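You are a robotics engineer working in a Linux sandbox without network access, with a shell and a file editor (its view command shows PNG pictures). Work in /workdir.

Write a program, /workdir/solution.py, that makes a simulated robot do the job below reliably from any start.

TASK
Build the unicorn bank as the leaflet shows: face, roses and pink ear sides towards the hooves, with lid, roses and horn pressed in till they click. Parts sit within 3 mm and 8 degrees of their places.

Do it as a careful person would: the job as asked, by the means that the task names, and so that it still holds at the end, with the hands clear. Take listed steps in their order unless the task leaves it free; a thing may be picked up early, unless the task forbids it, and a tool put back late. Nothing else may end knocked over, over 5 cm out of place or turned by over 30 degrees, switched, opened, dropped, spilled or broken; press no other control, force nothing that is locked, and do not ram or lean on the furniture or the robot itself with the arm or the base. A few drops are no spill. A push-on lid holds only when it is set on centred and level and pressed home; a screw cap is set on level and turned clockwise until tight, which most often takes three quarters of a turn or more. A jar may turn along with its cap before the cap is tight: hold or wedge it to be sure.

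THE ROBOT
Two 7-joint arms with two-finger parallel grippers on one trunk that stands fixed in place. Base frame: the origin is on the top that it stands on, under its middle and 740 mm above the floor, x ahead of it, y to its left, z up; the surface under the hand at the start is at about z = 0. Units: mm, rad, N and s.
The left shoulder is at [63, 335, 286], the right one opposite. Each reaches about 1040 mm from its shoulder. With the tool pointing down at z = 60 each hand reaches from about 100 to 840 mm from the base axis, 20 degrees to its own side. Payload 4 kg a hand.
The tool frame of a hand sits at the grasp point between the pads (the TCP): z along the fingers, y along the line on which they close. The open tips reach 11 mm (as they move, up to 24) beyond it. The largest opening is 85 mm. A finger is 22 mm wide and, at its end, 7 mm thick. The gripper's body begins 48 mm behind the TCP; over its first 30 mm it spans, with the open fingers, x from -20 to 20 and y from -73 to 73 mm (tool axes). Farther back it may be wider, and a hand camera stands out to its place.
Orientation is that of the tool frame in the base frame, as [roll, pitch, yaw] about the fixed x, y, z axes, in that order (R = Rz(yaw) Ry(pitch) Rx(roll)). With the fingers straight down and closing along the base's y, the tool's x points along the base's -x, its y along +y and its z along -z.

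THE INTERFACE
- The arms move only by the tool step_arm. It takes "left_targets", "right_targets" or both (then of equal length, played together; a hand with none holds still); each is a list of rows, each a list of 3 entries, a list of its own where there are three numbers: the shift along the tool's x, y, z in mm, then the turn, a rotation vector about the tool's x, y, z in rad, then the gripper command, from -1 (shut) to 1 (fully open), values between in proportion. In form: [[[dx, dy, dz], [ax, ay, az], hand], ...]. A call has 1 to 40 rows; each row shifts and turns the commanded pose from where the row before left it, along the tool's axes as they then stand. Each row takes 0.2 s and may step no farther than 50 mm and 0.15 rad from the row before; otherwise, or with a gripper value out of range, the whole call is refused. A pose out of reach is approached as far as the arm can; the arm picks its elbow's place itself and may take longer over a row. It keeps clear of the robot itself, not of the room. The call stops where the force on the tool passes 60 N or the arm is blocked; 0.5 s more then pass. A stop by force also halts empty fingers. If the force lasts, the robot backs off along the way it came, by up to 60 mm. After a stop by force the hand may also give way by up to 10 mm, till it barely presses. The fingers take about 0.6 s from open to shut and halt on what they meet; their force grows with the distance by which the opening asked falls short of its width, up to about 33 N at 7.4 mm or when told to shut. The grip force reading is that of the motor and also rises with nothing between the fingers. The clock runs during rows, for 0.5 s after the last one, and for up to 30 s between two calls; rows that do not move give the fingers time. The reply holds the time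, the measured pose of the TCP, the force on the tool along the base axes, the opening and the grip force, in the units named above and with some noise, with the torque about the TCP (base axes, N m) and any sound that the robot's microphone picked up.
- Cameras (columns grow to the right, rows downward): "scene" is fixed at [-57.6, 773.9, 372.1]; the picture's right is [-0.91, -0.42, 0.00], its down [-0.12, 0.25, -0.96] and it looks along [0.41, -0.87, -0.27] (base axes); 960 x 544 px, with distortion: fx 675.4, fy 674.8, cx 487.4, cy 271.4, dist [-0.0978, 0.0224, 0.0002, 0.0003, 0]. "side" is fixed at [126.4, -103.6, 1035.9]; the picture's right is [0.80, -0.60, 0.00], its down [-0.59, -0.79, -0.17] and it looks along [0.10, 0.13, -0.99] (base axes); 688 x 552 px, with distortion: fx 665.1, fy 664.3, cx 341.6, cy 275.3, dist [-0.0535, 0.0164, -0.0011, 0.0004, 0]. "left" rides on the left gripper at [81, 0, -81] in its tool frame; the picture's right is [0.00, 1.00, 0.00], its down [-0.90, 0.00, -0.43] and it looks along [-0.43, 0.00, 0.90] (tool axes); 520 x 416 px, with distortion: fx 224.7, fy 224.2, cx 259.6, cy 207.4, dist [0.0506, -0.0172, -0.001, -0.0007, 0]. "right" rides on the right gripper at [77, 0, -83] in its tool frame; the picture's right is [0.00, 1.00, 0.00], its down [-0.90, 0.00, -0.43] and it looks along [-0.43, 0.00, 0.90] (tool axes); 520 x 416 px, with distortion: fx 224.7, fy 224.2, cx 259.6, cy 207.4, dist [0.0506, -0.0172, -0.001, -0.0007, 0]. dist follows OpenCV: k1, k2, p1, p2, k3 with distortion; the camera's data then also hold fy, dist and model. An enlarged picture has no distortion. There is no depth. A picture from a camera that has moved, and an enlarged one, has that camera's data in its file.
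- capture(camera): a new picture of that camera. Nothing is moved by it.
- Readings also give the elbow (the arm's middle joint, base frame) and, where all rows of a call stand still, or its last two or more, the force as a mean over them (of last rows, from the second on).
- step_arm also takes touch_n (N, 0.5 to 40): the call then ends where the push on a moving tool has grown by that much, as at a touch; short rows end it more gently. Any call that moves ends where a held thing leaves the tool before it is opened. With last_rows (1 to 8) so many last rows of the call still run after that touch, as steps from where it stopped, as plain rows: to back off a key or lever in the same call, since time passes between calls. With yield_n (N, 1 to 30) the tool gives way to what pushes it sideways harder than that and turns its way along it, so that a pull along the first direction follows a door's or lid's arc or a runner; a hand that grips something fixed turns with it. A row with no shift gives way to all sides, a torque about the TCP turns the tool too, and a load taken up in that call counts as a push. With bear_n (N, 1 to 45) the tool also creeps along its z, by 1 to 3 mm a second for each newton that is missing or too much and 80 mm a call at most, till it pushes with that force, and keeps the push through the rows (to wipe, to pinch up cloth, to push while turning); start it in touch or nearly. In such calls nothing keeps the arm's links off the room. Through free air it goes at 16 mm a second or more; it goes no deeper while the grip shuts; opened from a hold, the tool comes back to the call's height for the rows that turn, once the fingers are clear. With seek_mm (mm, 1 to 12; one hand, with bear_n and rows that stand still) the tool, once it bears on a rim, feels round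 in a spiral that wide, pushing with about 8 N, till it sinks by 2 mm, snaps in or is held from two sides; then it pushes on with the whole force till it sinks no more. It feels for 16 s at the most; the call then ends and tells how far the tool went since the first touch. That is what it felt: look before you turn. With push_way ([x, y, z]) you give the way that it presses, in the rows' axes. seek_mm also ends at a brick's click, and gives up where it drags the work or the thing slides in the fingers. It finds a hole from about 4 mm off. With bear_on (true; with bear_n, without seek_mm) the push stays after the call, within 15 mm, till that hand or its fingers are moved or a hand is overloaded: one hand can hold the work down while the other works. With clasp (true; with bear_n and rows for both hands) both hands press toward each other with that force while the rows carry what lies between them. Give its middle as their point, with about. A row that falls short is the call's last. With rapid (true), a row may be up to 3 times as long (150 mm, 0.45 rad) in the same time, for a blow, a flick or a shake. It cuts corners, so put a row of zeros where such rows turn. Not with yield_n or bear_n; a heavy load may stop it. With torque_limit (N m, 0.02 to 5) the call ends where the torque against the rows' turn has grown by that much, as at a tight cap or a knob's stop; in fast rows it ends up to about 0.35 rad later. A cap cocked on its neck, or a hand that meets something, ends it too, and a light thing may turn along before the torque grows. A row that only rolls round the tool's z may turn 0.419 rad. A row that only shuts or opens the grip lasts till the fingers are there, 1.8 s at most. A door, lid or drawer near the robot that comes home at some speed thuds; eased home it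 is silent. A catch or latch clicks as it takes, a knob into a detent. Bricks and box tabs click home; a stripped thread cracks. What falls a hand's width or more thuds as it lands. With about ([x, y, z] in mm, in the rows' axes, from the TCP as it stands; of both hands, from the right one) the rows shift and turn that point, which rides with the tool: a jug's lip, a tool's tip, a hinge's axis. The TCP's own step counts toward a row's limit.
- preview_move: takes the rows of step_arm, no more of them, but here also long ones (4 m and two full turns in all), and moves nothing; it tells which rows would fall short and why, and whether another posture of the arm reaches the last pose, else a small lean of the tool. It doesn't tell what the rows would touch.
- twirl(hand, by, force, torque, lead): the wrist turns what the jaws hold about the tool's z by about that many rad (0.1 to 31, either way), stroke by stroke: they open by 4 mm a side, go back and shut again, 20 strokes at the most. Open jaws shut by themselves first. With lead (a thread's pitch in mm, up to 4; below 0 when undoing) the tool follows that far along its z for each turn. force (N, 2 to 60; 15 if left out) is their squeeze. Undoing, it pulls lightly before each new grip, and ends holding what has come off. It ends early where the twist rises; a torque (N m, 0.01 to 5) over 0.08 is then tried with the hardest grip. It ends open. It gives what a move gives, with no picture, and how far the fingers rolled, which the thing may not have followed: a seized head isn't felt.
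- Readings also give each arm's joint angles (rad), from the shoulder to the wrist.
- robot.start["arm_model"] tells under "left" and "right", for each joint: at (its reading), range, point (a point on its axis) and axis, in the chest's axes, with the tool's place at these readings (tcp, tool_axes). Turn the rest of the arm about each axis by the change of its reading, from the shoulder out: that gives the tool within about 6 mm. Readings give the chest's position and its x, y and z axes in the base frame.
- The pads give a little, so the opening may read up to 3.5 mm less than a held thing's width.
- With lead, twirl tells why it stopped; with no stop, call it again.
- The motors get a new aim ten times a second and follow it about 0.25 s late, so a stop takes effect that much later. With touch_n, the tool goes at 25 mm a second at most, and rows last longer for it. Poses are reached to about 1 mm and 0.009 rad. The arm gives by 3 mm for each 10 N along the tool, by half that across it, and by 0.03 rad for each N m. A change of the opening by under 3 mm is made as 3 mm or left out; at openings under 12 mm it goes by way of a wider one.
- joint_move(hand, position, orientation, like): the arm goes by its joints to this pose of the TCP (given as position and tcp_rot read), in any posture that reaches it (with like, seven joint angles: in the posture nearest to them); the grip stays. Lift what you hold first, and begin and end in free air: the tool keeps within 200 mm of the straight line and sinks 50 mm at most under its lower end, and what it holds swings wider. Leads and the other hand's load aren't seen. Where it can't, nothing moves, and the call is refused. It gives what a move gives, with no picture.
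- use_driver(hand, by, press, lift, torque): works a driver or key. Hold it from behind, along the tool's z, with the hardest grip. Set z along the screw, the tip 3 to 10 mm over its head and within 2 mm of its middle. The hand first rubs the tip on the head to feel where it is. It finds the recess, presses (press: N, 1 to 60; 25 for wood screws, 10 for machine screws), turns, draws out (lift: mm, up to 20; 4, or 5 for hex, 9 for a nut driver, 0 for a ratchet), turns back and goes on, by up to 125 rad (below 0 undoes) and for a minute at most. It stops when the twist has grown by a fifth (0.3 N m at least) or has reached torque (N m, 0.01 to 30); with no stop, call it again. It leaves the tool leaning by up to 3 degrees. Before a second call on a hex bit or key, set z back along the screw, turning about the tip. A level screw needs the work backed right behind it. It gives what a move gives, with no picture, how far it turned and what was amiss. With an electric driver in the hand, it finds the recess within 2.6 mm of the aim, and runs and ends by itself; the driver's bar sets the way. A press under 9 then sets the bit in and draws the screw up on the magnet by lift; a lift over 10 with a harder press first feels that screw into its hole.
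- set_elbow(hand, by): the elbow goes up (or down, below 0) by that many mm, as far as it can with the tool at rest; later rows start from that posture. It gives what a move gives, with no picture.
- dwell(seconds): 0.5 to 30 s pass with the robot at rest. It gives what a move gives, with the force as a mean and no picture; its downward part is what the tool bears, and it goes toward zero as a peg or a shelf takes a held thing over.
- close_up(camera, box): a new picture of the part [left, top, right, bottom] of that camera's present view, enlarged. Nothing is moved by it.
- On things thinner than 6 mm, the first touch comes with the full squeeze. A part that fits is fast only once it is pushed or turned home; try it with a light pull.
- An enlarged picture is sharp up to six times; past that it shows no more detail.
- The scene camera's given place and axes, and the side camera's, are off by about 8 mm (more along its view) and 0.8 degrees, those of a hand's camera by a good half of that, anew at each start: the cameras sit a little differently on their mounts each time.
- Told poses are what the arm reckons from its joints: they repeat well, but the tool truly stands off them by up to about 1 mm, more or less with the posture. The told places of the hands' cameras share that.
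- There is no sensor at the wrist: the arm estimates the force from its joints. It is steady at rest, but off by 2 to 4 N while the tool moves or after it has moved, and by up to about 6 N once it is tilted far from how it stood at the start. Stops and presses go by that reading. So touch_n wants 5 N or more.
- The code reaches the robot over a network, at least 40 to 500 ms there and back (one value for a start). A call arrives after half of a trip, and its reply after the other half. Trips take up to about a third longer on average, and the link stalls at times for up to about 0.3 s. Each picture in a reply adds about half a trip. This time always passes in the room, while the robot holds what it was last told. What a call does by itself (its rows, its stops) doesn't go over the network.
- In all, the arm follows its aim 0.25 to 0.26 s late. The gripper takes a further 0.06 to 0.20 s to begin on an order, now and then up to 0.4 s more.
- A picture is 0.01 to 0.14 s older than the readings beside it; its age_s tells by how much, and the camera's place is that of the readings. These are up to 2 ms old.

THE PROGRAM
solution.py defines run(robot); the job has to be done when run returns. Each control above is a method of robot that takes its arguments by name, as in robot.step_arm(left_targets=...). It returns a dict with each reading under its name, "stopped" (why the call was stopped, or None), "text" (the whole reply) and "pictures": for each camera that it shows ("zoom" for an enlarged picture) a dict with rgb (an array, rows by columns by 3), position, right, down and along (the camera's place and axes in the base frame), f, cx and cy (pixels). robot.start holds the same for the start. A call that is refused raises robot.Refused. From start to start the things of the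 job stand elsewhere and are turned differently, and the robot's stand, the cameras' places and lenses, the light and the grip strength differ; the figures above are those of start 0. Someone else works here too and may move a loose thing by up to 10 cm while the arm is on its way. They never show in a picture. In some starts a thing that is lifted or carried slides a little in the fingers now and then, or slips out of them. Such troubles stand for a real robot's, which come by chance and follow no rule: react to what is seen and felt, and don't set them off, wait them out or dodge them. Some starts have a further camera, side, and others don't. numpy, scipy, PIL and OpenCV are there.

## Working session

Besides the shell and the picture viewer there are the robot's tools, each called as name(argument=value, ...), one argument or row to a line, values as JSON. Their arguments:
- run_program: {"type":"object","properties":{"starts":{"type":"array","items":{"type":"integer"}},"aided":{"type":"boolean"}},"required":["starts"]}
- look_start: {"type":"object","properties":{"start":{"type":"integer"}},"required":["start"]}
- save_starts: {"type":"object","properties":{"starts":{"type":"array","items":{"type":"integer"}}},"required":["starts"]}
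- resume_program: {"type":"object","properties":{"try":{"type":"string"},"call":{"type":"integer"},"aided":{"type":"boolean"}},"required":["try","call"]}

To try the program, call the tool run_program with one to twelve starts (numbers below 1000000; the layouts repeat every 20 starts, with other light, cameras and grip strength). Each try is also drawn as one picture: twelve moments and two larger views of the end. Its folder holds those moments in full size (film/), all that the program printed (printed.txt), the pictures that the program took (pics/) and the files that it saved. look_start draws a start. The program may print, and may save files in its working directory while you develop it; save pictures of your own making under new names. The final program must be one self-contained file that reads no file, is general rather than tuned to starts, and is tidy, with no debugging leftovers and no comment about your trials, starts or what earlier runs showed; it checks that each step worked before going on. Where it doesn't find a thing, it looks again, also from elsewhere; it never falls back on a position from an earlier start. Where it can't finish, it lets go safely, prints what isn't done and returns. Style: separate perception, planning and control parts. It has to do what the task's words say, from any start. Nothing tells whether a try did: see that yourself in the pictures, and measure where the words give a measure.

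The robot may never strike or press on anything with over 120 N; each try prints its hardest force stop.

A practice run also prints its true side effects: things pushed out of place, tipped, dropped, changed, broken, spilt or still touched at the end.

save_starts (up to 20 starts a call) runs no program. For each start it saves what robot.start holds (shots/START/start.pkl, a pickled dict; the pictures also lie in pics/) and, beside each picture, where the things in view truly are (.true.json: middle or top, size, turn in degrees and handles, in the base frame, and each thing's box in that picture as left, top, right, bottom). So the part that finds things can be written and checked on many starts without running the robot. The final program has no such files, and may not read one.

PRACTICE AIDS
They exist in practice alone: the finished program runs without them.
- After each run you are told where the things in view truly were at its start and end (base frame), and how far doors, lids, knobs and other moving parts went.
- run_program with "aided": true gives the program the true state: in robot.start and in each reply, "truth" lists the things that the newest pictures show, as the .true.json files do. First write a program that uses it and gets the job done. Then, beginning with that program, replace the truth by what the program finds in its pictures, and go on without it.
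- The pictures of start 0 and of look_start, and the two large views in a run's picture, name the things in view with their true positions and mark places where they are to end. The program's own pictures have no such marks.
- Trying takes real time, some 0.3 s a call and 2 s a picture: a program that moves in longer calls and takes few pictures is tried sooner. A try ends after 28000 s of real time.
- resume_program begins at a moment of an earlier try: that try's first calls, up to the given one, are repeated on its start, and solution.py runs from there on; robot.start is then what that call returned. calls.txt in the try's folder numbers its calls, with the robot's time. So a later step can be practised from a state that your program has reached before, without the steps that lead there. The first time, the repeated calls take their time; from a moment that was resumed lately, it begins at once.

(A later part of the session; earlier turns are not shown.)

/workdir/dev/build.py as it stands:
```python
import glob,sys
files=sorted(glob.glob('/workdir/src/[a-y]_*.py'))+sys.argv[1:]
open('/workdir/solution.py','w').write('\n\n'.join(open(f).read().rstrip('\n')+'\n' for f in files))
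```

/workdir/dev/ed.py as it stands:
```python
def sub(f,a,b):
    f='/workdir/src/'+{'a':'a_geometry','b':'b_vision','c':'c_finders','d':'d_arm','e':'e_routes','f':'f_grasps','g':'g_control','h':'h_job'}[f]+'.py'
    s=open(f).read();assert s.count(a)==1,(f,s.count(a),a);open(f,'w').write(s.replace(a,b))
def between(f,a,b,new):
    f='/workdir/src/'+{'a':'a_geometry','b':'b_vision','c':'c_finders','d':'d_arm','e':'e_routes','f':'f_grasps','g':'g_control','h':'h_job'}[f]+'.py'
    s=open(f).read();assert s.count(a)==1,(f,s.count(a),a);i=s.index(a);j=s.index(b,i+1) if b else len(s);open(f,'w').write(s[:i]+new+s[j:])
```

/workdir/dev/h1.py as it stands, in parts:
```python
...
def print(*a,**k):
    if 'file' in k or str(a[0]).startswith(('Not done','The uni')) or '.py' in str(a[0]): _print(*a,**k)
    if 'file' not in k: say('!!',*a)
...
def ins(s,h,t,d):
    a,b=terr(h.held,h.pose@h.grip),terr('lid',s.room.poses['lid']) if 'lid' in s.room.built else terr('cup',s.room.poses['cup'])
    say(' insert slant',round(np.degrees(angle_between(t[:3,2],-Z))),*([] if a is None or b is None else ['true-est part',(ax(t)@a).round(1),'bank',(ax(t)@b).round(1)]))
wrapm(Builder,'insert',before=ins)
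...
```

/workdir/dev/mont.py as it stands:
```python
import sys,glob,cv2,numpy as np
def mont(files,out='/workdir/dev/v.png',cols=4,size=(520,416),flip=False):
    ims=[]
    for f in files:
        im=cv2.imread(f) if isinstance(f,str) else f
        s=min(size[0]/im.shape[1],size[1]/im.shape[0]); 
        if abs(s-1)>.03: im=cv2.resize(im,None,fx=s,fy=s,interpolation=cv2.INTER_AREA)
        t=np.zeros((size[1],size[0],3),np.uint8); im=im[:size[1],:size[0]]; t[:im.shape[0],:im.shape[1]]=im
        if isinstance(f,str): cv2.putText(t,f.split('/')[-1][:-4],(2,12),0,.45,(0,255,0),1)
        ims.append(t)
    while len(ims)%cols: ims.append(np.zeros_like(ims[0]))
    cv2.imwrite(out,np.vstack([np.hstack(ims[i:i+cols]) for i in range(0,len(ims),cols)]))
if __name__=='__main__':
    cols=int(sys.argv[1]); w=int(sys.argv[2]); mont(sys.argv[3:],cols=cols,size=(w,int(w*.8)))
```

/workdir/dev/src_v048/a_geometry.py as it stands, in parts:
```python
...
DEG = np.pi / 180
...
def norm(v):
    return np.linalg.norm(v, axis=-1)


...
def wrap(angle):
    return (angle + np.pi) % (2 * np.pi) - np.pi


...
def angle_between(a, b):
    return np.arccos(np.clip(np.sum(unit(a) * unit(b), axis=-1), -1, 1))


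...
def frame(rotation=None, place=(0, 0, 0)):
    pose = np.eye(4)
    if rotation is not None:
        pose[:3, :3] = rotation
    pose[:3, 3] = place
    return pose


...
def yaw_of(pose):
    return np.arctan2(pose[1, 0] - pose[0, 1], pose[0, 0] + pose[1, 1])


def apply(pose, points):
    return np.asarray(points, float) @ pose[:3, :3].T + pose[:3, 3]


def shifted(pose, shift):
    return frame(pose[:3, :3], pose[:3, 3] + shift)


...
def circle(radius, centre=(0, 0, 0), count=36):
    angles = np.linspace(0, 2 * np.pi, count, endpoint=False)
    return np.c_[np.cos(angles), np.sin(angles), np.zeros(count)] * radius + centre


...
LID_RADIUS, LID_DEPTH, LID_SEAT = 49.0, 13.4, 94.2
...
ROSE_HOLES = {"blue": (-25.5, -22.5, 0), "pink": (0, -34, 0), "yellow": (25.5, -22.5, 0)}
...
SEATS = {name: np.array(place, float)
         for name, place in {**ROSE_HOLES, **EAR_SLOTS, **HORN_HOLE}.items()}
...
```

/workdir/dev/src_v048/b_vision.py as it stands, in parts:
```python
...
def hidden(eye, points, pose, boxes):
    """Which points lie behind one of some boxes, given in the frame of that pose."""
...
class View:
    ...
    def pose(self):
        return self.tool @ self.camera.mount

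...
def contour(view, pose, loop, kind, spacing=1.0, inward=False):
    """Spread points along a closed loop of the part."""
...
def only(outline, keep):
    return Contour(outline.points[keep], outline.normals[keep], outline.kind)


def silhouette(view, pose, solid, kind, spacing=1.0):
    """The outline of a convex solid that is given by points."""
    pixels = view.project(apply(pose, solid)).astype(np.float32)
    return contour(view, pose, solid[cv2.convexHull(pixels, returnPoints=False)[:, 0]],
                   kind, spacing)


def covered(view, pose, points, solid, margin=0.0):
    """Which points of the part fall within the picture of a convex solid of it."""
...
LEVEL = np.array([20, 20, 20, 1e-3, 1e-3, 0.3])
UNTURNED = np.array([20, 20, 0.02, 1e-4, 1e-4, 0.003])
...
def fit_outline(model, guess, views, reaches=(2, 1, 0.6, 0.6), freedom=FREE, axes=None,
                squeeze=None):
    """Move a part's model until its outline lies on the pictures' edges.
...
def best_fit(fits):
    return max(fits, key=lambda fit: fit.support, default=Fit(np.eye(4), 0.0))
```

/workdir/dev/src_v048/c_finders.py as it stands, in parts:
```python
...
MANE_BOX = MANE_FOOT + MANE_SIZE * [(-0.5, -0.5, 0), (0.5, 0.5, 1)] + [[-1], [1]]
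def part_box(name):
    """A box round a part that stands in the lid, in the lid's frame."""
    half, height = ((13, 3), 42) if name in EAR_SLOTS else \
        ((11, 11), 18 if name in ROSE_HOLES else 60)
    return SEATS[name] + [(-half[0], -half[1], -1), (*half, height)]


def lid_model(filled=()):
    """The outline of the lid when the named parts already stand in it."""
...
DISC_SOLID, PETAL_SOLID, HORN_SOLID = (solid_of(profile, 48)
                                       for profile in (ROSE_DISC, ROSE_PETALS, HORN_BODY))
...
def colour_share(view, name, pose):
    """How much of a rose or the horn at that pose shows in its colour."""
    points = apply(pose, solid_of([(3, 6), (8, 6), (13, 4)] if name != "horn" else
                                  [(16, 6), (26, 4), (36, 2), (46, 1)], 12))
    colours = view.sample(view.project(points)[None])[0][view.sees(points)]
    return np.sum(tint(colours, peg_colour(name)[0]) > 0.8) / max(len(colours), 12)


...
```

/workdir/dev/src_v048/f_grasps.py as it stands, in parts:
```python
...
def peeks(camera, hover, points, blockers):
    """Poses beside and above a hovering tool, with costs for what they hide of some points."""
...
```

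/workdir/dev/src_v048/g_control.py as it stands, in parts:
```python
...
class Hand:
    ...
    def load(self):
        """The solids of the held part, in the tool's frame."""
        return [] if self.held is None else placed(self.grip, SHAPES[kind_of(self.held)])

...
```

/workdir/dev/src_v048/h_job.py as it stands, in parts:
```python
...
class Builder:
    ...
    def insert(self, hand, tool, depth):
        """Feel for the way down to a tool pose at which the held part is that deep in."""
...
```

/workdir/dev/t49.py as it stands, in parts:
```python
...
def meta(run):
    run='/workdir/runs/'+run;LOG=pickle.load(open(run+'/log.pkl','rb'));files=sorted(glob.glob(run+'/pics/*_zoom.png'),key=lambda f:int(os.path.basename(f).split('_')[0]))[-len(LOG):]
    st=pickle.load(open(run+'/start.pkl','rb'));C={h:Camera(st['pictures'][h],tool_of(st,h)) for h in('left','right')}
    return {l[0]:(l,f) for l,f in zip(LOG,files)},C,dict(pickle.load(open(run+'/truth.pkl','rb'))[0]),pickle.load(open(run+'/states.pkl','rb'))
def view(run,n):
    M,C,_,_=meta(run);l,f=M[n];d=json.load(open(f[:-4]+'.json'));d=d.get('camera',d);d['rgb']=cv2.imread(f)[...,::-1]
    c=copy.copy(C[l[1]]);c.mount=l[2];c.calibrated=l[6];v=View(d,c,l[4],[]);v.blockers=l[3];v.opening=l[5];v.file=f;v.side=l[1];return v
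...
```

```bash
cd /workdir/dev && cat > t83.py <<'EOF'
from t49 import *
import re,glob
def cases():
    for d in sorted(glob.glob('/workdir/runs/04[3468]_start*')):
        run=os.path.basename(d)
        if not os.path.exists(d+'/states.pkl'): continue
        cur=None
        for l in open(d+'/trace.txt'):
            w=l.split()
            if len(w)<2 or not w[0].isdigit(): continue
            if w[1]=='set_in': cur=(int(w[0]),' '.join(w[3:-1]))
            elif w[1] in('insert','survey','check','advance','lay_down'): cur=None
            elif cur and w[1]=='fit' and w[2]=='lid' and cur[1] not in('sleeve','lid'):
                yield run,cur[0],int(w[0])-1,cur[1];cur=None
def truth_lid(run,n):
    T=meta(run)[2]
    for k in sorted(T,key=lambda k:abs(k-n)):
        for t in T[k]:
            if 'maned' in t['name']: return np.array(t['centre'],float),t['yaw']
def track(view,guess,model,freedom):
    fit=fit_outline(model,guess,[view],(3,2,1,0.6,0.6),freedom)
    if fit.support<0.7:
        fit=best_fit([fit]+[fit_outline(model,shifted(guess,s),[view],(4,3,2,1,0.6,0.6),freedom) for s in circle(5,count=6)])
    return fit
if __name__=='__main__':
    R=[]
    for run,n0,n,name in cases():
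        try: v=view(run,n)
        except KeyError: continue
        st=[x for l,x in meta(run)[3] if l=='set_in' and x['n']==n0][0];guess=st['poses']['lid'];model=lid_model([k for k in st['built'] if k in SEATS])
        ang=np.degrees(angle_between(v.eye-guess[:3,3],Z))
        if ang<52: continue
        c,yaw=truth_lid(run,n);out=[]
        for fr in (LEVEL,np.array([20,20,20,1e-3,1e-3,0.003]),UNTURNED,np.array([20,20,0.1,1e-3,1e-3,0.003])):
            f=track(v,guess,model,fr);out.append((norm((f.pose[:3,3]-c)[:2]),abs(wrap(yaw_of(f.pose)-yaw*DEG))/DEG,f.support))
        R.append((run,n,name,ang,norm((guess[:3,3]-c)[:2]),out))
        print(run,n,name,round(ang),f'guess {R[-1][4]:.1f} |',' | '.join(f'{a:.1f} {b:.0f}° {s:.2f}' for a,b,s in out),flush=True)
    pickle.dump(R,open('peeks.pkl','wb'))
EOF
timeout 560 python3 t83.py > t83.out; wc -l t83.out; grep horn t83.out | cut -c5-; python3 - <<'EOF'
import pickle,numpy as np
R=pickle.load(open('/workdir/dev/peeks.pkl','rb'))
for nm in('horn','pink','blue','yellow','left ear','right ear'):
    r=[x for x in R if x[2]==nm and x[4]<5]
    if r: print(nm,len(r),'guess',np.mean([x[4] for x in r]).round(2),np.mean([x[5] for x in r],0).round(2).tolist(),np.max([x[5] for x in r],0)[:,:2].round(1).tolist())
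EOF
```

```text
131 t83.out
start60 363 horn 54 guess 1.3 | 0.9 0° 0.77 | 0.9 0° 0.77 | 1.3 0° 0.61 | 1.2 0° 0.77
start66 425 horn 71 guess 0.7 | 0.5 0° 0.70 | 0.4 0° 0.70 | 0.4 0° 0.61 | 0.5 0° 0.63
start69 435 horn 62 guess 1.8 | 0.4 0° 0.67 | 0.3 1° 0.67 | 1.3 1° 0.48 | 1.2 1° 0.48
start70 510 horn 67 guess 1.3 | 0.9 0° 0.69 | 0.9 0° 0.69 | 3.7 0° 0.43 | 3.6 0° 0.45
start71 421 horn 69 guess 0.5 | 0.6 0° 0.69 | 0.6 0° 0.69 | 2.2 0° 0.31 | 2.2 0° 0.29
start73 412 horn 69 guess 0.5 | 0.4 0° 0.77 | 0.4 0° 0.79 | 0.6 0° 0.44 | 0.5 0° 0.44
start73 429 horn 67 guess 0.5 | 0.4 0° 0.75 | 0.4 0° 0.75 | 0.3 0° 0.77 | 0.3 0° 0.75
start75 356 horn 67 guess 1.2 | 0.3 1° 0.76 | 0.3 1° 0.74 | 0.2 0° 0.70 | 0.3 1° 0.74
start77 406 horn 68 guess 0.7 | 0.6 1° 0.48 | 0.6 0° 0.45 | 0.6 0° 0.47 | 0.6 0° 0.47
start79 414 horn 60 guess 1.5 | 1.4 0° 0.78 | 1.4 0° 0.82 | 2.5 0° 0.47 | 2.4 0° 0.58
start82 920 horn 53 guess 0.7 | 0.1 1° 0.87 | 0.1 0° 0.85 | 0.7 0° 0.63 | 0.4 0° 0.74
start83 458 horn 68 guess 0.3 | 0.5 1° 0.71 | 0.5 1° 0.71 | 0.5 1° 0.71 | 0.5 1° 0.71
start83 577 horn 62 guess 1.7 | 0.7 2° 0.88 | 0.6 2° 0.86 | 0.7 2° 0.47 | 0.6 2° 0.49
start88 349 horn 70 guess 0.4 | 0.7 1° 0.60 | 0.7 1° 0.60 | 2.9 1° 0.51 | 2.9 1° 0.53
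start89 461 horn 70 guess 1.0 | 1.0 1° 0.63 | 0.9 1° 0.65 | 7.4 1° 0.30 | 7.4 1° 0.30
start92 362 horn 72 guess 0.3 | 0.3 0° 0.57 | 0.4 0° 0.54 | 6.1 0° 0.36 | 0.9 0° 0.40
start93 392 horn 71 guess 0.3 | 0.5 0° 0.65 | 0.5 0° 0.65 | 1.5 0° 0.35 | 1.5 0° 0.39
start94 500 horn 70 guess 2.4 | 3.4 0° 0.50 | 3.4 0° 0.50 | 8.4 0° 0.33 | 8.5 0° 0.33
start97 342 horn 61 guess 1.0 | 0.4 0° 0.67 | 0.4 0° 0.62 | 1.1 0° 0.43 | 1.1 0° 0.49
start100 402 horn 71 guess 3.9 | 0.7 3° 0.95 | 0.7 3° 0.97 | 3.7 3° 0.39 | 3.6 3° 0.42
start102 509 horn 69 guess 0.1 | 0.1 0° 0.85 | 0.2 1° 0.82 | 5.1 1° 0.31 | 1.2 1° 0.40
start104 547 horn 52 guess 1.8 | 2.0 0° 0.54 | 2.1 1° 0.55 | 3.3 1° 0.40 | 3.3 1° 0.42
start106 344 horn 66 guess 0.9 | 0.9 4° 0.69 | 0.9 0° 0.68 | 1.5 0° 0.44 | 1.3 0° 0.56
start109 532 horn 70 guess 2.6 | 8.1 14° 0.39 | 9.8 0° 0.45 | 1.3 0° 0.37 | 1.3 0° 0.37
start109 551 horn 70 guess 1.2 | 1.4 12° 0.41 | 9.5 0° 0.42 | 5.1 0° 0.27 | 7.3 0° 0.23
start109 569 horn 75 guess 0.3 | 1.4 0° 0.77 | 1.5 0° 0.77 | 3.7 0° 0.30 | 3.7 0° 0.30
start109 620 horn 62 guess 3.2 | 0.6 10° 0.78 | 0.6 10° 0.76 | 0.8 10° 0.48 | 0.7 10° 0.46
start110 395 horn 56 guess 0.7 | 0.5 2° 0.87 | 0.4 1° 0.87 | 0.4 1° 0.88 | 0.4 1° 0.88
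start111 450 horn 69 guess 1.0 | 1.4 0° 0.69 | 1.2 0° 0.71 | 3.0 0° 0.35 | 2.9 0° 0.35
start115 481 horn 70 guess 0.5 | 0.5 0° 0.51 | 0.5 0° 0.52 | 0.7 0° 0.45 | 0.6 0° 0.53
start118 397 horn 70 guess 0.5 | 0.3 0° 0.94 | 0.3 0° 0.94 | 2.1 0° 0.50 | 1.8 0° 0.56
start119 405 horn 65 guess 0.5 | 0.6 0° 0.76 | 0.6 0° 0.76 | 0.6 0° 0.76 | 0.6 0° 0.76
start119 455 horn 62 guess 1.4 | 0.8 1° 0.87 | 0.8 1° 0.87 | 0.5 1° 0.86 | 0.6 1° 0.86
horn 33 guess 1.1 [[1.01, 1.69, 0.7], [1.3, 0.81, 0.7], [2.25, 0.81, 0.49], [2.0, 0.82, 0.52]] [[8.1, 14.2], [9.8, 10.4], [8.4, 10.4], [8.5, 10.4]]
pink 35 guess 1.27 [[0.67, 0.25, 0.97], [0.68, 0.53, 0.92], [3.88, 0.69, 0.39], [2.86, 0.63, 0.61]] [[1.5, 0.6], [1.4, 2.7], [8.7, 2.9], [7.2, 3.0]]
blue 28 guess 0.68 [[0.78, 0.28, 0.91], [0.78, 0.33, 0.9], [1.41, 0.34, 0.7], [0.97, 0.33, 0.86]] [[1.6, 0.6], [1.6, 1.8], [3.9, 1.9], [2.4, 1.8]]
yellow 35 guess 0.75 [[0.78, 0.24, 0.97], [0.78, 0.26, 0.97], [1.83, 0.32, 0.71], [1.4, 0.28, 0.85]] [[2.7, 0.7], [2.8, 0.7], [7.2, 0.9], [7.2, 0.9]]
```

```bash
cd /workdir && grep -n "^def \|^[A-Z_]* =" src/c_finders.py; sed -n 150,165p src/c_finders.py; sed -n 250,345p src/c_finders.py; grep -n "def part_box" -A12 src/*.py; grep -n "def seen_in_seat" -B22 -A26 src/c_finders.py
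```

```text
8:def blobs(view, mask, height, least, most):
21:def disc_kernel(diameter):
26:def unblocked(view, mask, height):
34:def colour_mask(view, colour, gap, height):
43:HOOF_SOLIDS = [solid_of([(0, HOOF_RADIUS), (HOOF_HEIGHT, HOOF_RADIUS)]) + hoof for hoof in HOOVES]
44:FOOT_SOLID = solid_of([(0, CUP_FOOT), (FOOT_HEIGHT, CUP_FOOT)], 96)
47:def foot_outline(view, pose):
54:def cup_outline(view, pose):
59:def sleeved_outline(view, pose):
67:def hoof_pairs(view):
77:def find_cup(view, model):
85:SLEEVE_SOLID = solid_of([(-SLEEVE_HEIGHT, SLEEVE_OUTER), (0, SLEEVE_OUTER)], 120)
86:CLEAR_LEAD = 0.6
89:def rim_outline(view, pose):
94:def sleeve_outline(view, pose):
99:def find_sleeve(view, cup):
127:def find_face(views, pose, within=np.pi):
155:MANE_BOX = MANE_FOOT + MANE_SIZE * [(-0.5, -0.5, 0), (0.5, 0.5, 1)] + [[-1], [1]]
158:def part_box(name):
165:def lid_model(filled=()):
180:def find_lid(view, plane):
221:def calibrate(camera, sightings, height):
244:def peg_outlines(view, pose, colour, body, rims, cover):
269:def peg_model(name):
277:def overlap(view, pose, solids, mask):
286:def long_axis(view, blob):
295:def peg_colour(name):
299:def peg_blobs(view, name, floor):
306:def fit_peg_part(view, name, blob):
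325:def colour_share(view, name, pose):
335:EAR_SOLID = np.vstack([mirrored(EAR_OUTLINE, side * EAR_THICKNESS / 2) for side in (-1, 1)])
336:TAB_SOLID = grid(np.array([-0.5, 0.5]) * EAR_TAB[0], np.array([-0.5, 0.5]) * EAR_THICKNESS,
340:EAR_FACE = [(EAR_TAB[0] / 2, -EAR_TAB[1]), (EAR_TAB[0] / 2, 0), *EAR_OUTLINE]
343:def ear_model(lowest):
363:def ear_front(pose):
368:def pink_agrees(view, pose):
376:def find_standing_ear(view, guess, freedom=FREE):
389:def ear_blobs(view):
409:def ear_likeness(view, pose):
419:def best_ear(views, guesses, rate):
434:def find_fallen_ear(view):
447:def laid_flat(view, pose, floor):
454:def ear_ratings(view, poses):
465:def refit_fallen_ear(views, guess):
491:def model_of(name, whole):
498:def fit_held(view, name, guess, opening):
529:def seen_in_seat(view, name, seat):
546:MAP_STEP = 3.0
547:MAP = np.dstack([*np.meshgrid(np.arange(-150, 850, MAP_STEP), np.arange(-600, 750, MAP_STEP),
551:def map_of(view, height):
557:def best_box(evidence, size, yaws):
572:def board_outline(view, pose):
577:def hole_contrast(views, board):
589:def find_boards(views):
611:def find_leaflet(views):
    return pose @ level_frame((0, 0, 0), angles[best]), lead if pair[:, best].max() > 0.2 else None


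# ---- lid -----------------------------------------------------------------------------

MANE_BOX = MANE_FOOT + MANE_SIZE * [(-0.5, -0.5, 0), (0.5, 0.5, 1)] + [[-1], [1]]


def part_box(name):
    """A box round a part that stands in the lid, in the lid's frame."""
    half, height = ((13, 3), 42) if name in EAR_SLOTS else \
        ((11, 11), 18 if name in ROSE_HOLES else 60)
    return SEATS[name] + [(-half[0], -half[1], -1), (*half, height)]


def lid_model(filled=()):
    if eye[2] < 0:
        outer = only(outer, ~covered(view, pose, outer.points, peg_solid, 0.7))
    else:
        peg = only(peg, ~covered(view, pose, peg.points, body, 0.7))
    if cover is not None:
        outer = only(outer, ~covered(view, pose, outer.points, cover, 1.0))
        peg = peg if eye[2] < 0 else only(peg, ~covered(view, pose, peg.points, cover, 1.0))
    outlines, rise = [outer, peg], unit(eye)[2]
    for (height, radius), (least, most) in rims:
        if least < rise < most:
            rim = contour(view, pose, circle(radius, Z * height, 48), "any", 1.2)
            outlines.append(only(rim, rim.points[:, :2] @ unit(eye[:2]) > 0.35 * radius))
    return outlines


DISC_SOLID, PETAL_SOLID, HORN_SOLID = (solid_of(profile, 48)
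                                       for profile in (ROSE_DISC, ROSE_PETALS, HORN_BODY))


def peg_model(name):
    if name == "horn":
        return lambda view, pose: peg_outlines(view, pose, "yellow", HORN_SOLID,
                                               [(HORN_BODY[0], (-0.95, -0.1))], None)
    rims = [(ROSE_DISC[0], (-0.95, -0.1)), (ROSE_DISC[1], (-0.3, 0.45))]
    return lambda view, pose: peg_outlines(view, pose, name, DISC_SOLID, rims, PETAL_SOLID)


def overlap(view, pose, solids, mask):
    """How well a mask agrees with the picture of some convex solids (1 at best)."""
    drawn = np.zeros(mask.shape, np.uint8)
    for solid in solids:
        hull = cv2.convexHull(view.project(apply(pose, solid)).astype(np.float32))
        cv2.fillConvexPoly(drawn, np.rint(hull).astype(np.int32), 1)
    return (mask & (drawn > 0)).sum() / max((mask | (drawn > 0)).sum(), 1)


def long_axis(view, blob):
    """The blob's length, and its direction from its broad end to its narrow one."""
    points = view.at_height(np.argwhere(blob.mask)[:, ::-1], blob.place[2])
    points -= points.mean(0)
    way = np.linalg.eigh(points.T @ points)[1][:, -1]
    along = points @ way
    return np.ptp(along), way * np.sign(np.mean(along ** 3))


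def peg_colour(name):
    return ("yellow", 6) if name in ("yellow", "horn") else (name, 1.5)


def peg_blobs(view, name, floor):
    """The patches that have the colour and size of that rose or of the horn, on some floor."""
    mask = colour_mask(view, *peg_colour(name), floor + 4)
    found = blobs(view, mask, floor + 14, *((350, 1600) if name == "horn" else (150, 620)))
    return [blob for blob in found if (long_axis(view, blob)[0] > 38) == (name == "horn")]


def fit_peg_part(view, name, blob):
    """The pose of the rose or horn that best explains a patch of its colour."""
    if name == "horn":
        way = long_axis(view, blob)[1]
        axes = [turn(Z * yaw) @ way + Z * rise for yaw in (-0.1, 0, 0.1) for rise in (-0.2, 0.15)]
        solids, middle = [HORN_SOLID], 21.0
    else:
        axes = [heading(yaw * DEG) + Z * rise for rise, step in ((0.05, 15), (1, 30))
                for yaw in range(0, 360, step)] + [Z, -Z]
        solids, middle = [DISC_SOLID, PETAL_SOLID], 7.5
    model, freedom = peg_model(name), np.array([4, 4, 4, 0.1, 0.1, 0.1])
    fits = [Fit(axis_frame(blob.place - middle * unit(axis), axis), 0) for axis in axes]
    for reaches, kept in (((2.5, 1.8, 1.2), 6), ((2, 1.2, 0.8, 0.6), 1)):
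        fits = [fit_outline(model, fit.pose, [view], reaches, freedom) for fit in fits]
        fits.sort(key=lambda fit: -fit.support * overlap(view, fit.pose, solids, blob.mask) ** 2)
        fits = fits[:kept]
    return fits[0]


def colour_share(view, name, pose):
    """How much of a rose or the horn at that pose shows in its colour."""
    points = apply(pose, solid_of([(3, 6), (8, 6), (13, 4)] if name != "horn" else
                                  [(16, 6), (26, 4), (36, 2), (46, 1)], 12))
    colours = view.sample(view.project(points)[None])[0][view.sees(points)]
    return np.sum(tint(colours, peg_colour(name)[0]) > 0.8) / max(len(colours), 12)


# ---- ears ----------------------------------------------------------------------------

EAR_SOLID = np.vstack([mirrored(EAR_OUTLINE, side * EAR_THICKNESS / 2) for side in (-1, 1)])
TAB_SOLID = grid(np.array([-0.5, 0.5]) * EAR_TAB[0], np.array([-0.5, 0.5]) * EAR_THICKNESS,
                 (-EAR_TAB[1], 0))


EAR_FACE = [(EAR_TAB[0] / 2, -EAR_TAB[1]), (EAR_TAB[0] / 2, 0), *EAR_OUTLINE]


def ear_model(lowest):
    """The outline of an ear that is hidden below that height of its own.

src/c_finders.py:158:def part_box(name):
src/c_finders.py-159-    """A box round a part that stands in the lid, in the lid's frame."""
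src/c_finders.py-160-    half, height = ((13, 3), 42) if name in EAR_SLOTS else \
src/c_finders.py-161-        ((11, 11), 18 if name in ROSE_HOLES else 60)
src/c_finders.py-162-    return SEATS[name] + [(-half[0], -half[1], -1), (*half, height)]
src/c_finders.py-163-
src/c_finders.py-164-
src/c_finders.py-165-def lid_model(filled=()):
src/c_finders.py-166-    """The outline of the lid when the named parts already stand in it."""
src/c_finders.py-167-    loops = [circle(HOLE_RADIUS, SEATS[name], 24) for name in (*ROSE_HOLES, *HORN_HOLE)]
src/c_finders.py-168-    loops += [rectangle(SEATS[name], *SLOT_SIZE) for name in EAR_SLOTS]
src/c_finders.py-169-    loops.append(rectangle(COIN_SLOT, *COIN_SLOT_SIZE))
src/c_finders.py-170-    boxes = [MANE_BOX] + [part_box(name) for name in filled]
507-    outward = np.cross(guess[:3, 2], closing) if is_turned(name) else guess[:3, 3] - view.eye
508-    across = unit(np.cross(closing, outward))
509-    pads = frame(np.column_stack([across, closing, np.cross(across, closing)]),
510-                 apply(view.tool, 15 * Z))
511-    if name in SEATS:
512-        pads[:3, 3] = apply(guess, apply(inverse(guess), pads[:3, 3]) * Z * is_turned(name))
513-    lean = 0.03 if name in EAR_SLOTS else 1
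514-    freedom = FREE * [1, 1, 0.004 if name in SEATS else 1, lean, lean, 1]
515-    fit = Fit(guess, 0.0)
516-    for slide, tilt in grid((0, -3, 3, -6, 6), (0, -0.2 * lean, 0.2 * lean)):
517-        if fit.support < 0.75:
518-            start = shifted(pads @ frame(turn(Y * tilt)) @ inverse(pads) @ guess, slide * across)
519-            fit = best_fit([fit, fit_outline(model, start, [view], (3, 2, 1.5, 1, 0.6, 0.6),
520-                                             freedom, pads, squeeze)])
521-    pose = spun_like(fit.pose, guess) if is_turned(name) or name == "sleeve" else fit.pose
522-    if name == "sleeve":
523-        faced, lead = find_face([view], pose, 25 * DEG)
524-        if lead and lead > CLEAR_LEAD:
525-            pose = faced
526-    return Fit(pose, fit.support)
527-
528-
529:def seen_in_seat(view, name, seat):
530-    """The pose at which a part shows in its seat, or None if it doesn't sit there."""
531-    if is_turned(name):
532-        return seat if colour_share(view, name, seat) > 0.7 else None
533-    if name == "sleeve":
534-        fit = fit_outline(rim_outline, seat, [view], (3, 2, 1, 0.6), LEVEL)
535-    elif name == "lid":
536-        fit = find_lid(view, seat)
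537-    else:
538-        fit = find_standing_ear(view, seat, IN_SLOT)
539-    error = difference(seat, fit.pose)
540-    sits = fit.support > 0.4 and norm(error[:3]) < 2.8 and norm(error[3:]) < 7 * DEG
541-    return fit.pose if sits else None
542-
543-
544-# ---- boards and leaflet --------------------------------------------------------------
545-
546-MAP_STEP = 3.0
547-MAP = np.dstack([*np.meshgrid(np.arange(-150, 850, MAP_STEP), np.arange(-600, 750, MAP_STEP),
548-                              indexing="ij"), np.zeros((334, 450))])
549-
550-
551-def map_of(view, height):
552-    """A view's colours on a map of the table at that height, and where it has any."""
553-    points = MAP + Z * height
554-    return view.sample(view.project(points)), view.sees(points)
555-
```

```bash
cd /workdir/dev && cat > t84.py <<'EOF'
from t83 import *
def lid_model2(filled=()):
    base=lid_model(filled)
    def outline(view,pose):
        parts=base(view,pose)
        for name in set(filled)&set(ROSE_HOLES):
            disc=silhouette(view,pose,DISC_SOLID+SEATS[name],name)
            others=[MANE_BOX]+[part_box(o) for o in filled if o!=name]
            parts.append(only(disc,~covered(view,pose,disc.points,PETAL_SOLID+SEATS[name],1.0)&~hidden(view.eye,apply(pose,disc.points),pose,others)))
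        return parts
    return outline
R=[]
for run,n0,n,name in cases():
    if name=='pink': continue
    try: v=view(run,n)
    except KeyError: continue
    st=[x for l,x in meta(run)[3] if l=='set_in' and x['n']==n0][0];guess=st['poses']['lid'];filled=[k for k in st['built'] if k in SEATS]
    ang=np.degrees(angle_between(v.eye-guess[:3,3],Z))
    c,yaw=truth_lid(run,n);out=[]
    for m in (lid_model,lid_model2):
        f=track(v,guess,m(filled),LEVEL);out.append((norm((f.pose[:3,3]-c)[:2]),abs(wrap(yaw_of(f.pose)-yaw*DEG))/DEG,f.support))
    R.append((run,n,name,ang,norm((guess[:3,3]-c)[:2]),out))
    if name=='horn' and ang>52 or abs(out[0][0]-out[1][0])>0.6: print(run[4:],n,name,round(ang),f'guess {R[-1][4]:.1f} |',' | '.join(f'{a:.1f} {b:.0f}° {s:.2f}' for a,b,s in out),flush=True)
for nm in('horn','blue','yellow','left ear','right ear'):
    r=[x for x in R if x[2]==nm and x[4]<5]
    if r: print(nm,len(r),'guess',np.mean([x[4] for x in r]).round(2),np.mean([x[5] for x in r],0).round(2).tolist(),np.max([x[5] for x in r],0)[:,:2].round(1).tolist(),np.min([x[5] for x in r],0)[:,2].round(2))
EOF
timeout 560 python3 t84.py
```

```text
start60 363 horn 54 guess 1.3 | 0.9 0° 0.77 | 0.8 0° 0.82
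start66 425 horn 71 guess 0.7 | 0.5 0° 0.70 | 0.4 0° 0.70
start69 435 horn 62 guess 1.8 | 0.4 0° 0.67 | 0.3 0° 0.79
start70 510 horn 67 guess 1.3 | 0.9 0° 0.69 | 0.9 1° 0.79
start71 421 horn 69 guess 0.5 | 0.6 0° 0.69 | 0.5 0° 0.65
start73 412 horn 69 guess 0.5 | 0.4 0° 0.77 | 0.3 0° 0.63
start73 429 horn 67 guess 0.5 | 0.4 0° 0.75 | 0.5 0° 0.64
start75 356 horn 67 guess 1.2 | 0.3 1° 0.76 | 0.2 1° 0.78
start77 406 horn 68 guess 0.7 | 0.6 1° 0.48 | 0.7 0° 0.70
start79 414 horn 60 guess 1.5 | 1.4 0° 0.78 | 1.1 0° 0.75
start82 920 horn 53 guess 0.7 | 0.1 1° 0.87 | 0.1 1° 0.79
start83 458 horn 68 guess 0.3 | 0.5 1° 0.71 | 0.6 1° 0.81
start83 577 horn 62 guess 1.7 | 0.7 2° 0.88 | 0.6 0° 0.79
start88 349 horn 70 guess 0.4 | 0.7 1° 0.60 | 0.7 0° 0.68
start89 461 horn 70 guess 1.0 | 1.0 1° 0.63 | 0.6 0° 0.68
start92 362 horn 72 guess 0.3 | 0.3 0° 0.57 | 0.4 0° 0.76
start93 392 horn 71 guess 0.3 | 0.5 0° 0.65 | 0.4 0° 0.62
start94 500 horn 70 guess 2.4 | 3.4 0° 0.50 | 0.7 1° 0.65
start97 342 horn 61 guess 1.0 | 0.4 0° 0.67 | 0.6 0° 0.65
start100 402 horn 71 guess 3.9 | 0.7 3° 0.95 | 0.7 0° 0.88
start102 509 horn 69 guess 0.1 | 0.1 0° 0.85 | 0.2 0° 0.82
start104 547 horn 52 guess 1.8 | 2.0 0° 0.54 | 1.8 0° 0.67
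start106 344 horn 66 guess 0.9 | 0.9 4° 0.69 | 1.0 0° 0.78
start109 532 horn 70 guess 2.6 | 8.1 14° 0.39 | 1.3 0° 0.70
start109 551 horn 70 guess 1.2 | 1.4 12° 0.41 | 1.4 0° 0.70
start109 569 horn 75 guess 0.3 | 1.4 0° 0.77 | 1.5 0° 0.78
start109 620 horn 62 guess 3.2 | 0.6 10° 0.78 | 0.7 0° 0.86
start110 395 horn 56 guess 0.7 | 0.5 2° 0.87 | 0.4 0° 0.82
start111 450 horn 69 guess 1.0 | 1.4 0° 0.69 | 1.0 0° 0.70
start115 481 horn 70 guess 0.5 | 0.5 0° 0.51 | 0.5 0° 0.74
start118 397 horn 70 guess 0.5 | 0.3 0° 0.94 | 0.3 0° 0.85
start119 405 horn 65 guess 0.5 | 0.6 0° 0.76 | 0.5 0° 0.76
start119 455 horn 62 guess 1.4 | 0.8 1° 0.87 | 0.9 0° 0.91
horn 40 guess 1.1 [[1.02, 1.44, 0.7], [0.73, 0.31, 0.75]] [[8.1, 14.2], [2.0, 0.7]] [0.39 0.62]
blue 37 guess 0.67 [[0.85, 0.28, 0.91], [0.84, 0.27, 0.9]] [[2.3, 0.6], [2.3, 0.6]] [0.78 0.78]
yellow 37 guess 0.74 [[0.76, 0.24, 0.97], [0.77, 0.25, 0.96]] [[2.7, 0.7], [2.8, 0.6]] [0.88 0.84]
left ear 38 guess 0.76 [[0.77, 0.28, 0.96], [0.77, 0.29, 0.94]] [[2.5, 0.6], [2.6, 0.6]] [0.8  0.84]
right ear 36 guess 0.72 [[0.87, 0.31, 0.97], [0.87, 0.34, 0.95]] [[2.4, 0.9], [2.3, 1.0]] [0.86 0.87]
```

```bash
cd /workdir && sed -n 489,512p src/c_finders.py; grep -n "HORN_BODY =" -A2 src/a_geometry.py; for d in runs/04[3468]_start*; do awk -v r=$(basename $d) '/ held horn/{h=$0} / set_in /{n=$4} /insert slant/ && n=="horn"{sub(/.*op/,"op",h); s=$0; sub(/.*slant/,"slant",s); printf "%s %s | %s", r,h,s; f=1; next} f&&/ peck /{printf " | %s",$3} f&&/ seated horn/{printf " => %s\n",substr($4,1,4); f=0} f&&/!!/{printf " => !!\n"; f=0}' $d/trace.txt; done | sed -e 's/  */ /g; s/true-est//' | cut -c5-150
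```

```text
# ---- parts in the fingers, and in their places -----------------------------------------

def model_of(name, whole):
    """A part's outline; an ear's tab is left out unless it is to be whole."""
    if name in EAR_SLOTS:
        return ear_model(-np.inf if whole else 1)
    return sleeve_outline if name == "sleeve" else lid_model() if name == "lid" else peg_model(name)


def fit_held(view, name, guess, opening):
    """Fit a part that may have slid in the fingers, and that they may press out of shape.

    A small part does not show how far off it is, since its width gives way, and an ear, which
    faces the camera, does not show how it leans.
    """
    model, closing = model_of(name, True), view.tool[:3, 1]
    squeeze = {"lid": opening / MANE_SIZE[0], "rose": 0.96, "horn": 0.98,
               "ear": 0.9}.get(kind_of(name))
    outward = np.cross(guess[:3, 2], closing) if is_turned(name) else guess[:3, 3] - view.eye
    across = unit(np.cross(closing, outward))
    pads = frame(np.column_stack([across, closing, np.cross(across, closing)]),
                 apply(view.tool, 15 * Z))
    if name in SEATS:
        pads[:3, 3] = apply(guess, apply(inverse(guess), pads[:3, 3]) * Z * is_turned(name))
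212:HORN_BODY = [(0, 10.5), (12.5, 10.5), (59.5, 0.8)]
213-
214-# Ear: origin where the tab meets the body.  Outlines are (half width, height).
start60 op 15.5 sh 0.99 0.91 | slant 51  part [0.6 0.9 0.6] bank [0.8 0.2 0.7] | False | False | False | True => 0.83
start64 op 15.6 sh 0.96 0.73 | slant 38  part [-0.8 -2.8 -0.7] bank [ 0.1 -2. -0.9] | True => 0.79
start65 op 16.0 sh 0.96 0.74 | slant 40  part [-0.7 0.1 -0.3] bank [ 0.8 -0.2 0.1] | True => 0.77
start66 op 20.0 sh 0.93 0.65 | slant 68  part [-3.1 -0.5 -1.6] bank [0.3 0.1 3.1] | False | False | True => 0.75
start69 op 14.4 sh 1.04 0.78 | slant 49  part [-6. 0.6 0.3] bank [0.5 0.4 0. ] | False | False | False => !!
start70 op 18.5 sh 0.98 0.66 | slant 66  part [-4.5 -0.5 -1.5] bank [ 1. -0.5 0.1] | False | False | False | False | False | False | False | True 
start71 op 20.0 sh 0.94 0.65 | slant 69  part [ 0.5 -0.9 -0.5] bank [-0.1 -0.6 3.6] | True => 0.75
start73 op 18.9 sh 0.99 0.61 | slant 66  part [-6.7 -0.1 -0.6] bank [-0.4 0.1 3.8] => !!
start73 op 19.2 sh 1.01 0.68 | slant 66  part [-6.8 -0.1 -1.3] bank [-0.4 0.2 4. ] | False | False | False | False | False | False | False => !!
start75 op 20.5 sh 0.92 0.73 | slant 70  part [-0.5 0.5 -0.2] bank [ 0.2 -0.2 0.3] | True => 0.81
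start77 op 20.4 sh 0.93 0.66 | slant 70  part [-1.3 0.1 -0.2] bank [-0.2 -0.7 3.5] | True => 0.77
start79 op 17.6 sh 0.99 0.85 | slant 59  part [ 0.3 0.3 -0.5] bank [1.4 0.2 0.1] | True => 0.70
start81 op 16.4 sh 0.99 0.87 | slant 40  part [-0.4 0.1 0.1] bank [ 0.5 0.5 -0.3] | True => 0.85
start82 op 20.4 sh 0.99 0.87 | slant 50  part [-0.1 0.1 0.1] bank [ 0.1 -0. 0.7] | True => 0.79
start83 op 19.2 sh 0.94 0.68 | slant 71  part [ 0.4 0.9 -1.2] bank [ 0.2 0.5 -0.6] | False | False | False | False | False | False | False | False
start83 op 19.5 sh 0.90 0.72 | slant 60  part [-0.2 0.3 -1.4] bank [-0.5 0.3 -1.6] | True => 0.87
start87 op 15.9 sh 0.99 0.78 | slant 39  part [0.8 0.3 0.5] bank [ 1.8 0.4 -0.2] | True => 0.79
start88 op 20.0 sh 0.90 0.68 | slant 70  part [ 0.6 -0.7 -0.3] bank [ 0.2 -0.6 -0.6] | True => 0.75
start89 op 19.9 sh 0.92 0.71 | slant 71  part [-0.6 -0.9 0. ] bank [ 0.9 -0. -0.8] | True => 0.81
start92 op 19.1 sh 0.93 0.67 | slant 70  part [-0.4 0.2 -0.6] bank [-0.1 0.3 0.2] | True => 0.77
start93 op 19.5 sh 0.95 0.68 | slant 70  part [-0.7 0.1 -0.4] bank [ 0.4 -0.1 0. ] | True => 0.81
start94 op 20.0 sh 0.93 0.73 | slant 70  part [-0.3 0.3 -0.3] bank [ 3.4 -0.1 -1.3] | False | False | True => 0.77
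start96 op 14.4 sh 0.99 0.77 | slant 32  part [ 0.6 -0. -0.3] bank [ 0.5 -0. -1. ] | False | False | False | False | False | True => 0.79
start97 op 20.3 sh 0.98 0.78 | slant 60  part [ 0.1 -0.3 -0.6] bank [ 0.1 0.5 -0.1] | True => 0.72
start100 op 20.4 sh 0.90 0.66 | slant 69  part [-1.6 0.4 -0.4] bank [ 0.5 -0.5 -1.3] | True => 0.81
start101 op 16.6 sh 1.00 0.86 | slant 40  part [-0.4 -0.6 0.7] bank [ 0.2 -1.1 0.2] | True => 0.79
start102 op 20.1 sh 0.91 0.62 | slant 70  part [-0.1 0.2 -1.1] bank [-0.1 -0. -1.3] | True => 0.81
start104 op 20.1 sh 0.96 0.7 | slant 49  part [-0.6 -1. 0.5] bank [ 1. -1.8 -0.6] | True => 0.83
start105 op 15.5 sh 1.00 0.78 | slant 39  part [-0.8 0. 0.1] bank [-0.1 0.2 -0.8] | True => 0.79
start106 op 20.0 sh 0.93 0.7 | slant 68  part [-1.8 0. 0.2] bank [ 0.9 -0. -0.2] | False | True => 0.79
start109 op 18.8 sh 0.92 0.67 | slant 72  part [3.4 0.2 0.3] bank [ 1.1 0.6 -0.9] | True => None
start109 op 18.4 sh 0.99 0.76 | slant 61  part [-0.2 0.1 -0.4] bank [-0.6 0.1 -0.4] | False | True => 0.85
start110 op 19.5 sh 0.99 0.78 | slant 51  part [-0.3 -0. -0.4] bank [-0.4 -0.2 0.3] | True => 0.83
start111 op 20.3 sh 0.92 0.7 | slant 67  part [-0.9 0.3 -0.4] bank [ 1.4 -0.3 -0.3] | False | False | True => 0.83
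start115 op 20.3 sh 0.92 0.7 | slant 70  part [-1.3 -0.1 0. ] bank [ 0.1 -0.5 1. ] | True => 0.81
start118 op 19.5 sh 0.92 0.7 | slant 70  part [-0.2 -0.3 -0.2] bank [ 0.3 -0. -0.6] | True => 0.81
start119 op 13.6 sh 0.93 0.74 | slant 66  part [ 2.1 -0.1 -1.1] bank [ 0.2 -0.5 0.1] | True => !!
start119 op 17.7 sh 1.00 0.75 | slant 60  part [-0.9 0.4 -0.3] bank [0.8 0.2 0.1] | True => 0.91
```

```bash
cd /workdir && python3 - <<'EOF'
import os;os.chdir('dev')
from importlib import import_module
import sys;sys.path.insert(0,'.')
from ed import *
sub('c','''    boxes = [MANE_BOX] + [part_box(name) for name in filled]

    def outline(view, pose):
        parts = [contour(view, pose, loop, "dark") for loop in loops]
        parts.append(contour(view, pose, circle(LID_RADIUS, count=96), "light", 3))
        return [only(part, ~hidden(view.eye, apply(pose, part.points), pose, boxes))
                for part in parts]
    return outline
''','''    boxes = {"mane": MANE_BOX, **{name: part_box(name) for name in filled}}

    def outline(view, pose):
        parts = [contour(view, pose, loop, "dark") for loop in loops]
        parts.append(contour(view, pose, circle(LID_RADIUS, count=96), "light", 3))
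        for name in filter(ROSE_HOLES.__contains__, filled):
            disc = silhouette(view, pose, DISC_SOLID + SEATS[name], name)
            parts.append(only(disc, ~covered(view, pose, disc.points, PETAL_SOLID + SEATS[name], 1)))
        return [only(part, ~hidden(view.eye, apply(pose, part.points), pose,
                                   [box for name, box in boxes.items() if name != part.kind]))
                for part in parts]
    return outline
''')
EOF
python3 dev/build.py dev/h1.py; awk 'length>100' src/*.py; head -20 dev/lib.py
cat > dev/t85.py <<'EOF'
from t83 import *
import collections
A=collections.defaultdict(list)
for d in sorted(glob.glob('/workdir/runs/04[68]_start*')):
    run=os.path.basename(d);cur=None
    for l in open(d+'/trace.txt'):
        w=l.split()
        if len(w)<2 or not w[0].isdigit(): continue
        if w[1]=='check': cur=int(w[0])
        elif w[1] in('insert','survey','advance','lay_down','set_in','press'): cur=None
        elif cur and w[1]=='fit' and w[2]=='lid':
            n=int(w[0]);v=view(run,n);st=[x for l,x in meta(run)[3] if l=='check' and x['n']==cur][0]
            filled=[k for k in st['built'] if k in SEATS]
            if not filled: continue
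            c,yaw=truth_lid(run,n);f=track(v,st['poses']['lid'],lid_model(filled),LEVEL)
            e=norm((f.pose[:3,3]-c)[:2]),abs(wrap(yaw_of(f.pose)-yaw*DEG))/DEG,f.support
            A['lid'].append(e)
            if e[0]>2.5 or e[1]>1.5 or e[2]<0.6: print(run,n,filled,np.round(e,2),l.split('tilt')[1].strip())
            if 'horn' in filled: A['horn'].append((round(colour_share(v,'horn',f.pose@frame(place=SEATS['horn'])),2),run[9:],n))
print(np.mean(A['lid'],0));print(sorted(A['horn'])[:18])
EOF
cd dev; timeout 570 python3 t85.py
```

```text
            parts.append(only(disc, ~covered(view, pose, disc.points, PETAL_SOLID + SEATS[name], 1)))
import glob,sys,pickle,json,os
_ns=globals()
for _f in sorted(glob.glob('/workdir/src/[a-y]_*.py')): exec(compile(open(_f).read(),_f,'exec'),_ns)
sys.path.insert(0,'/workdir/dev')
from mont import mont
def tool_of(r,h): return frame(Rotation.from_euler('xyz',r[h+'_tcp_rot']).as_matrix(),r[h+'_position'])
def cams(s):
    d=pickle.load(open(f'/workdir/shots/{s}/start.pkl','rb'))
    return {h:Camera(d['pictures'][h],tool_of(d,h)) for h in('left','right')}
def truth(s):
    T={}
    for f in glob.glob(f'/workdir/shots/{s%20}/pics/*.true.json'):
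        for t in json.load(open(f))['things']: T[(t['name'],tuple(t['centre']))]=t
    return list(T.values())
def true(s,name): return [t for t in truth(s) if name in t['name'] and 'board' not in t['name'].replace(name,'')]
def draw(view,items,k=1):
    im=np.clip(view.rgb[...,::-1],0,255).astype(np.uint8).copy()
    if k!=1: im=cv2.resize(im,None,fx=k,fy=k,interpolation=cv2.INTER_CUBIC)
    for model,pose in items:
        for o in model(view,pose):
048_start109 592 ['pink', 'blue', 'yellow', 'left ear', 'right ear', 'horn'] [2.08 1.44 0.28] 0.0  0.49 [0.5 1.  2.9]
048_start119 418 ['pink', 'blue', 'yellow', 'left ear', 'right ear', 'horn'] [13.26  1.88  0.07] 0.0  0.17 [-3.9  3.   4.5]
[0.754 0.292 0.872]
[(np.float64(0.25), '109', 592), (np.float64(0.27), '119', 434), (np.float64(0.33), '109', 594), (np.float64(0.33), '119', 418), (np.float64(0.35), '119', 432), (np.float64(0.44), '119', 430), (np.float64(0.48), '109', 590), (np.float64(0.75), '97', 357), (np.float64(0.77), '105', 568), (np.float64(0.77), '89', 475), (np.float64(0.79), '100', 426), (np.float64(0.79), '101', 465), (np.float64(0.79), '105', 558), (np.float64(0.79), '106', 361), (np.float64(0.79), '81', 662), (np.float64(0.79), '87', 411), (np.float64(0.79), '88', 365), (np.float64(0.79), '89', 489)]
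```

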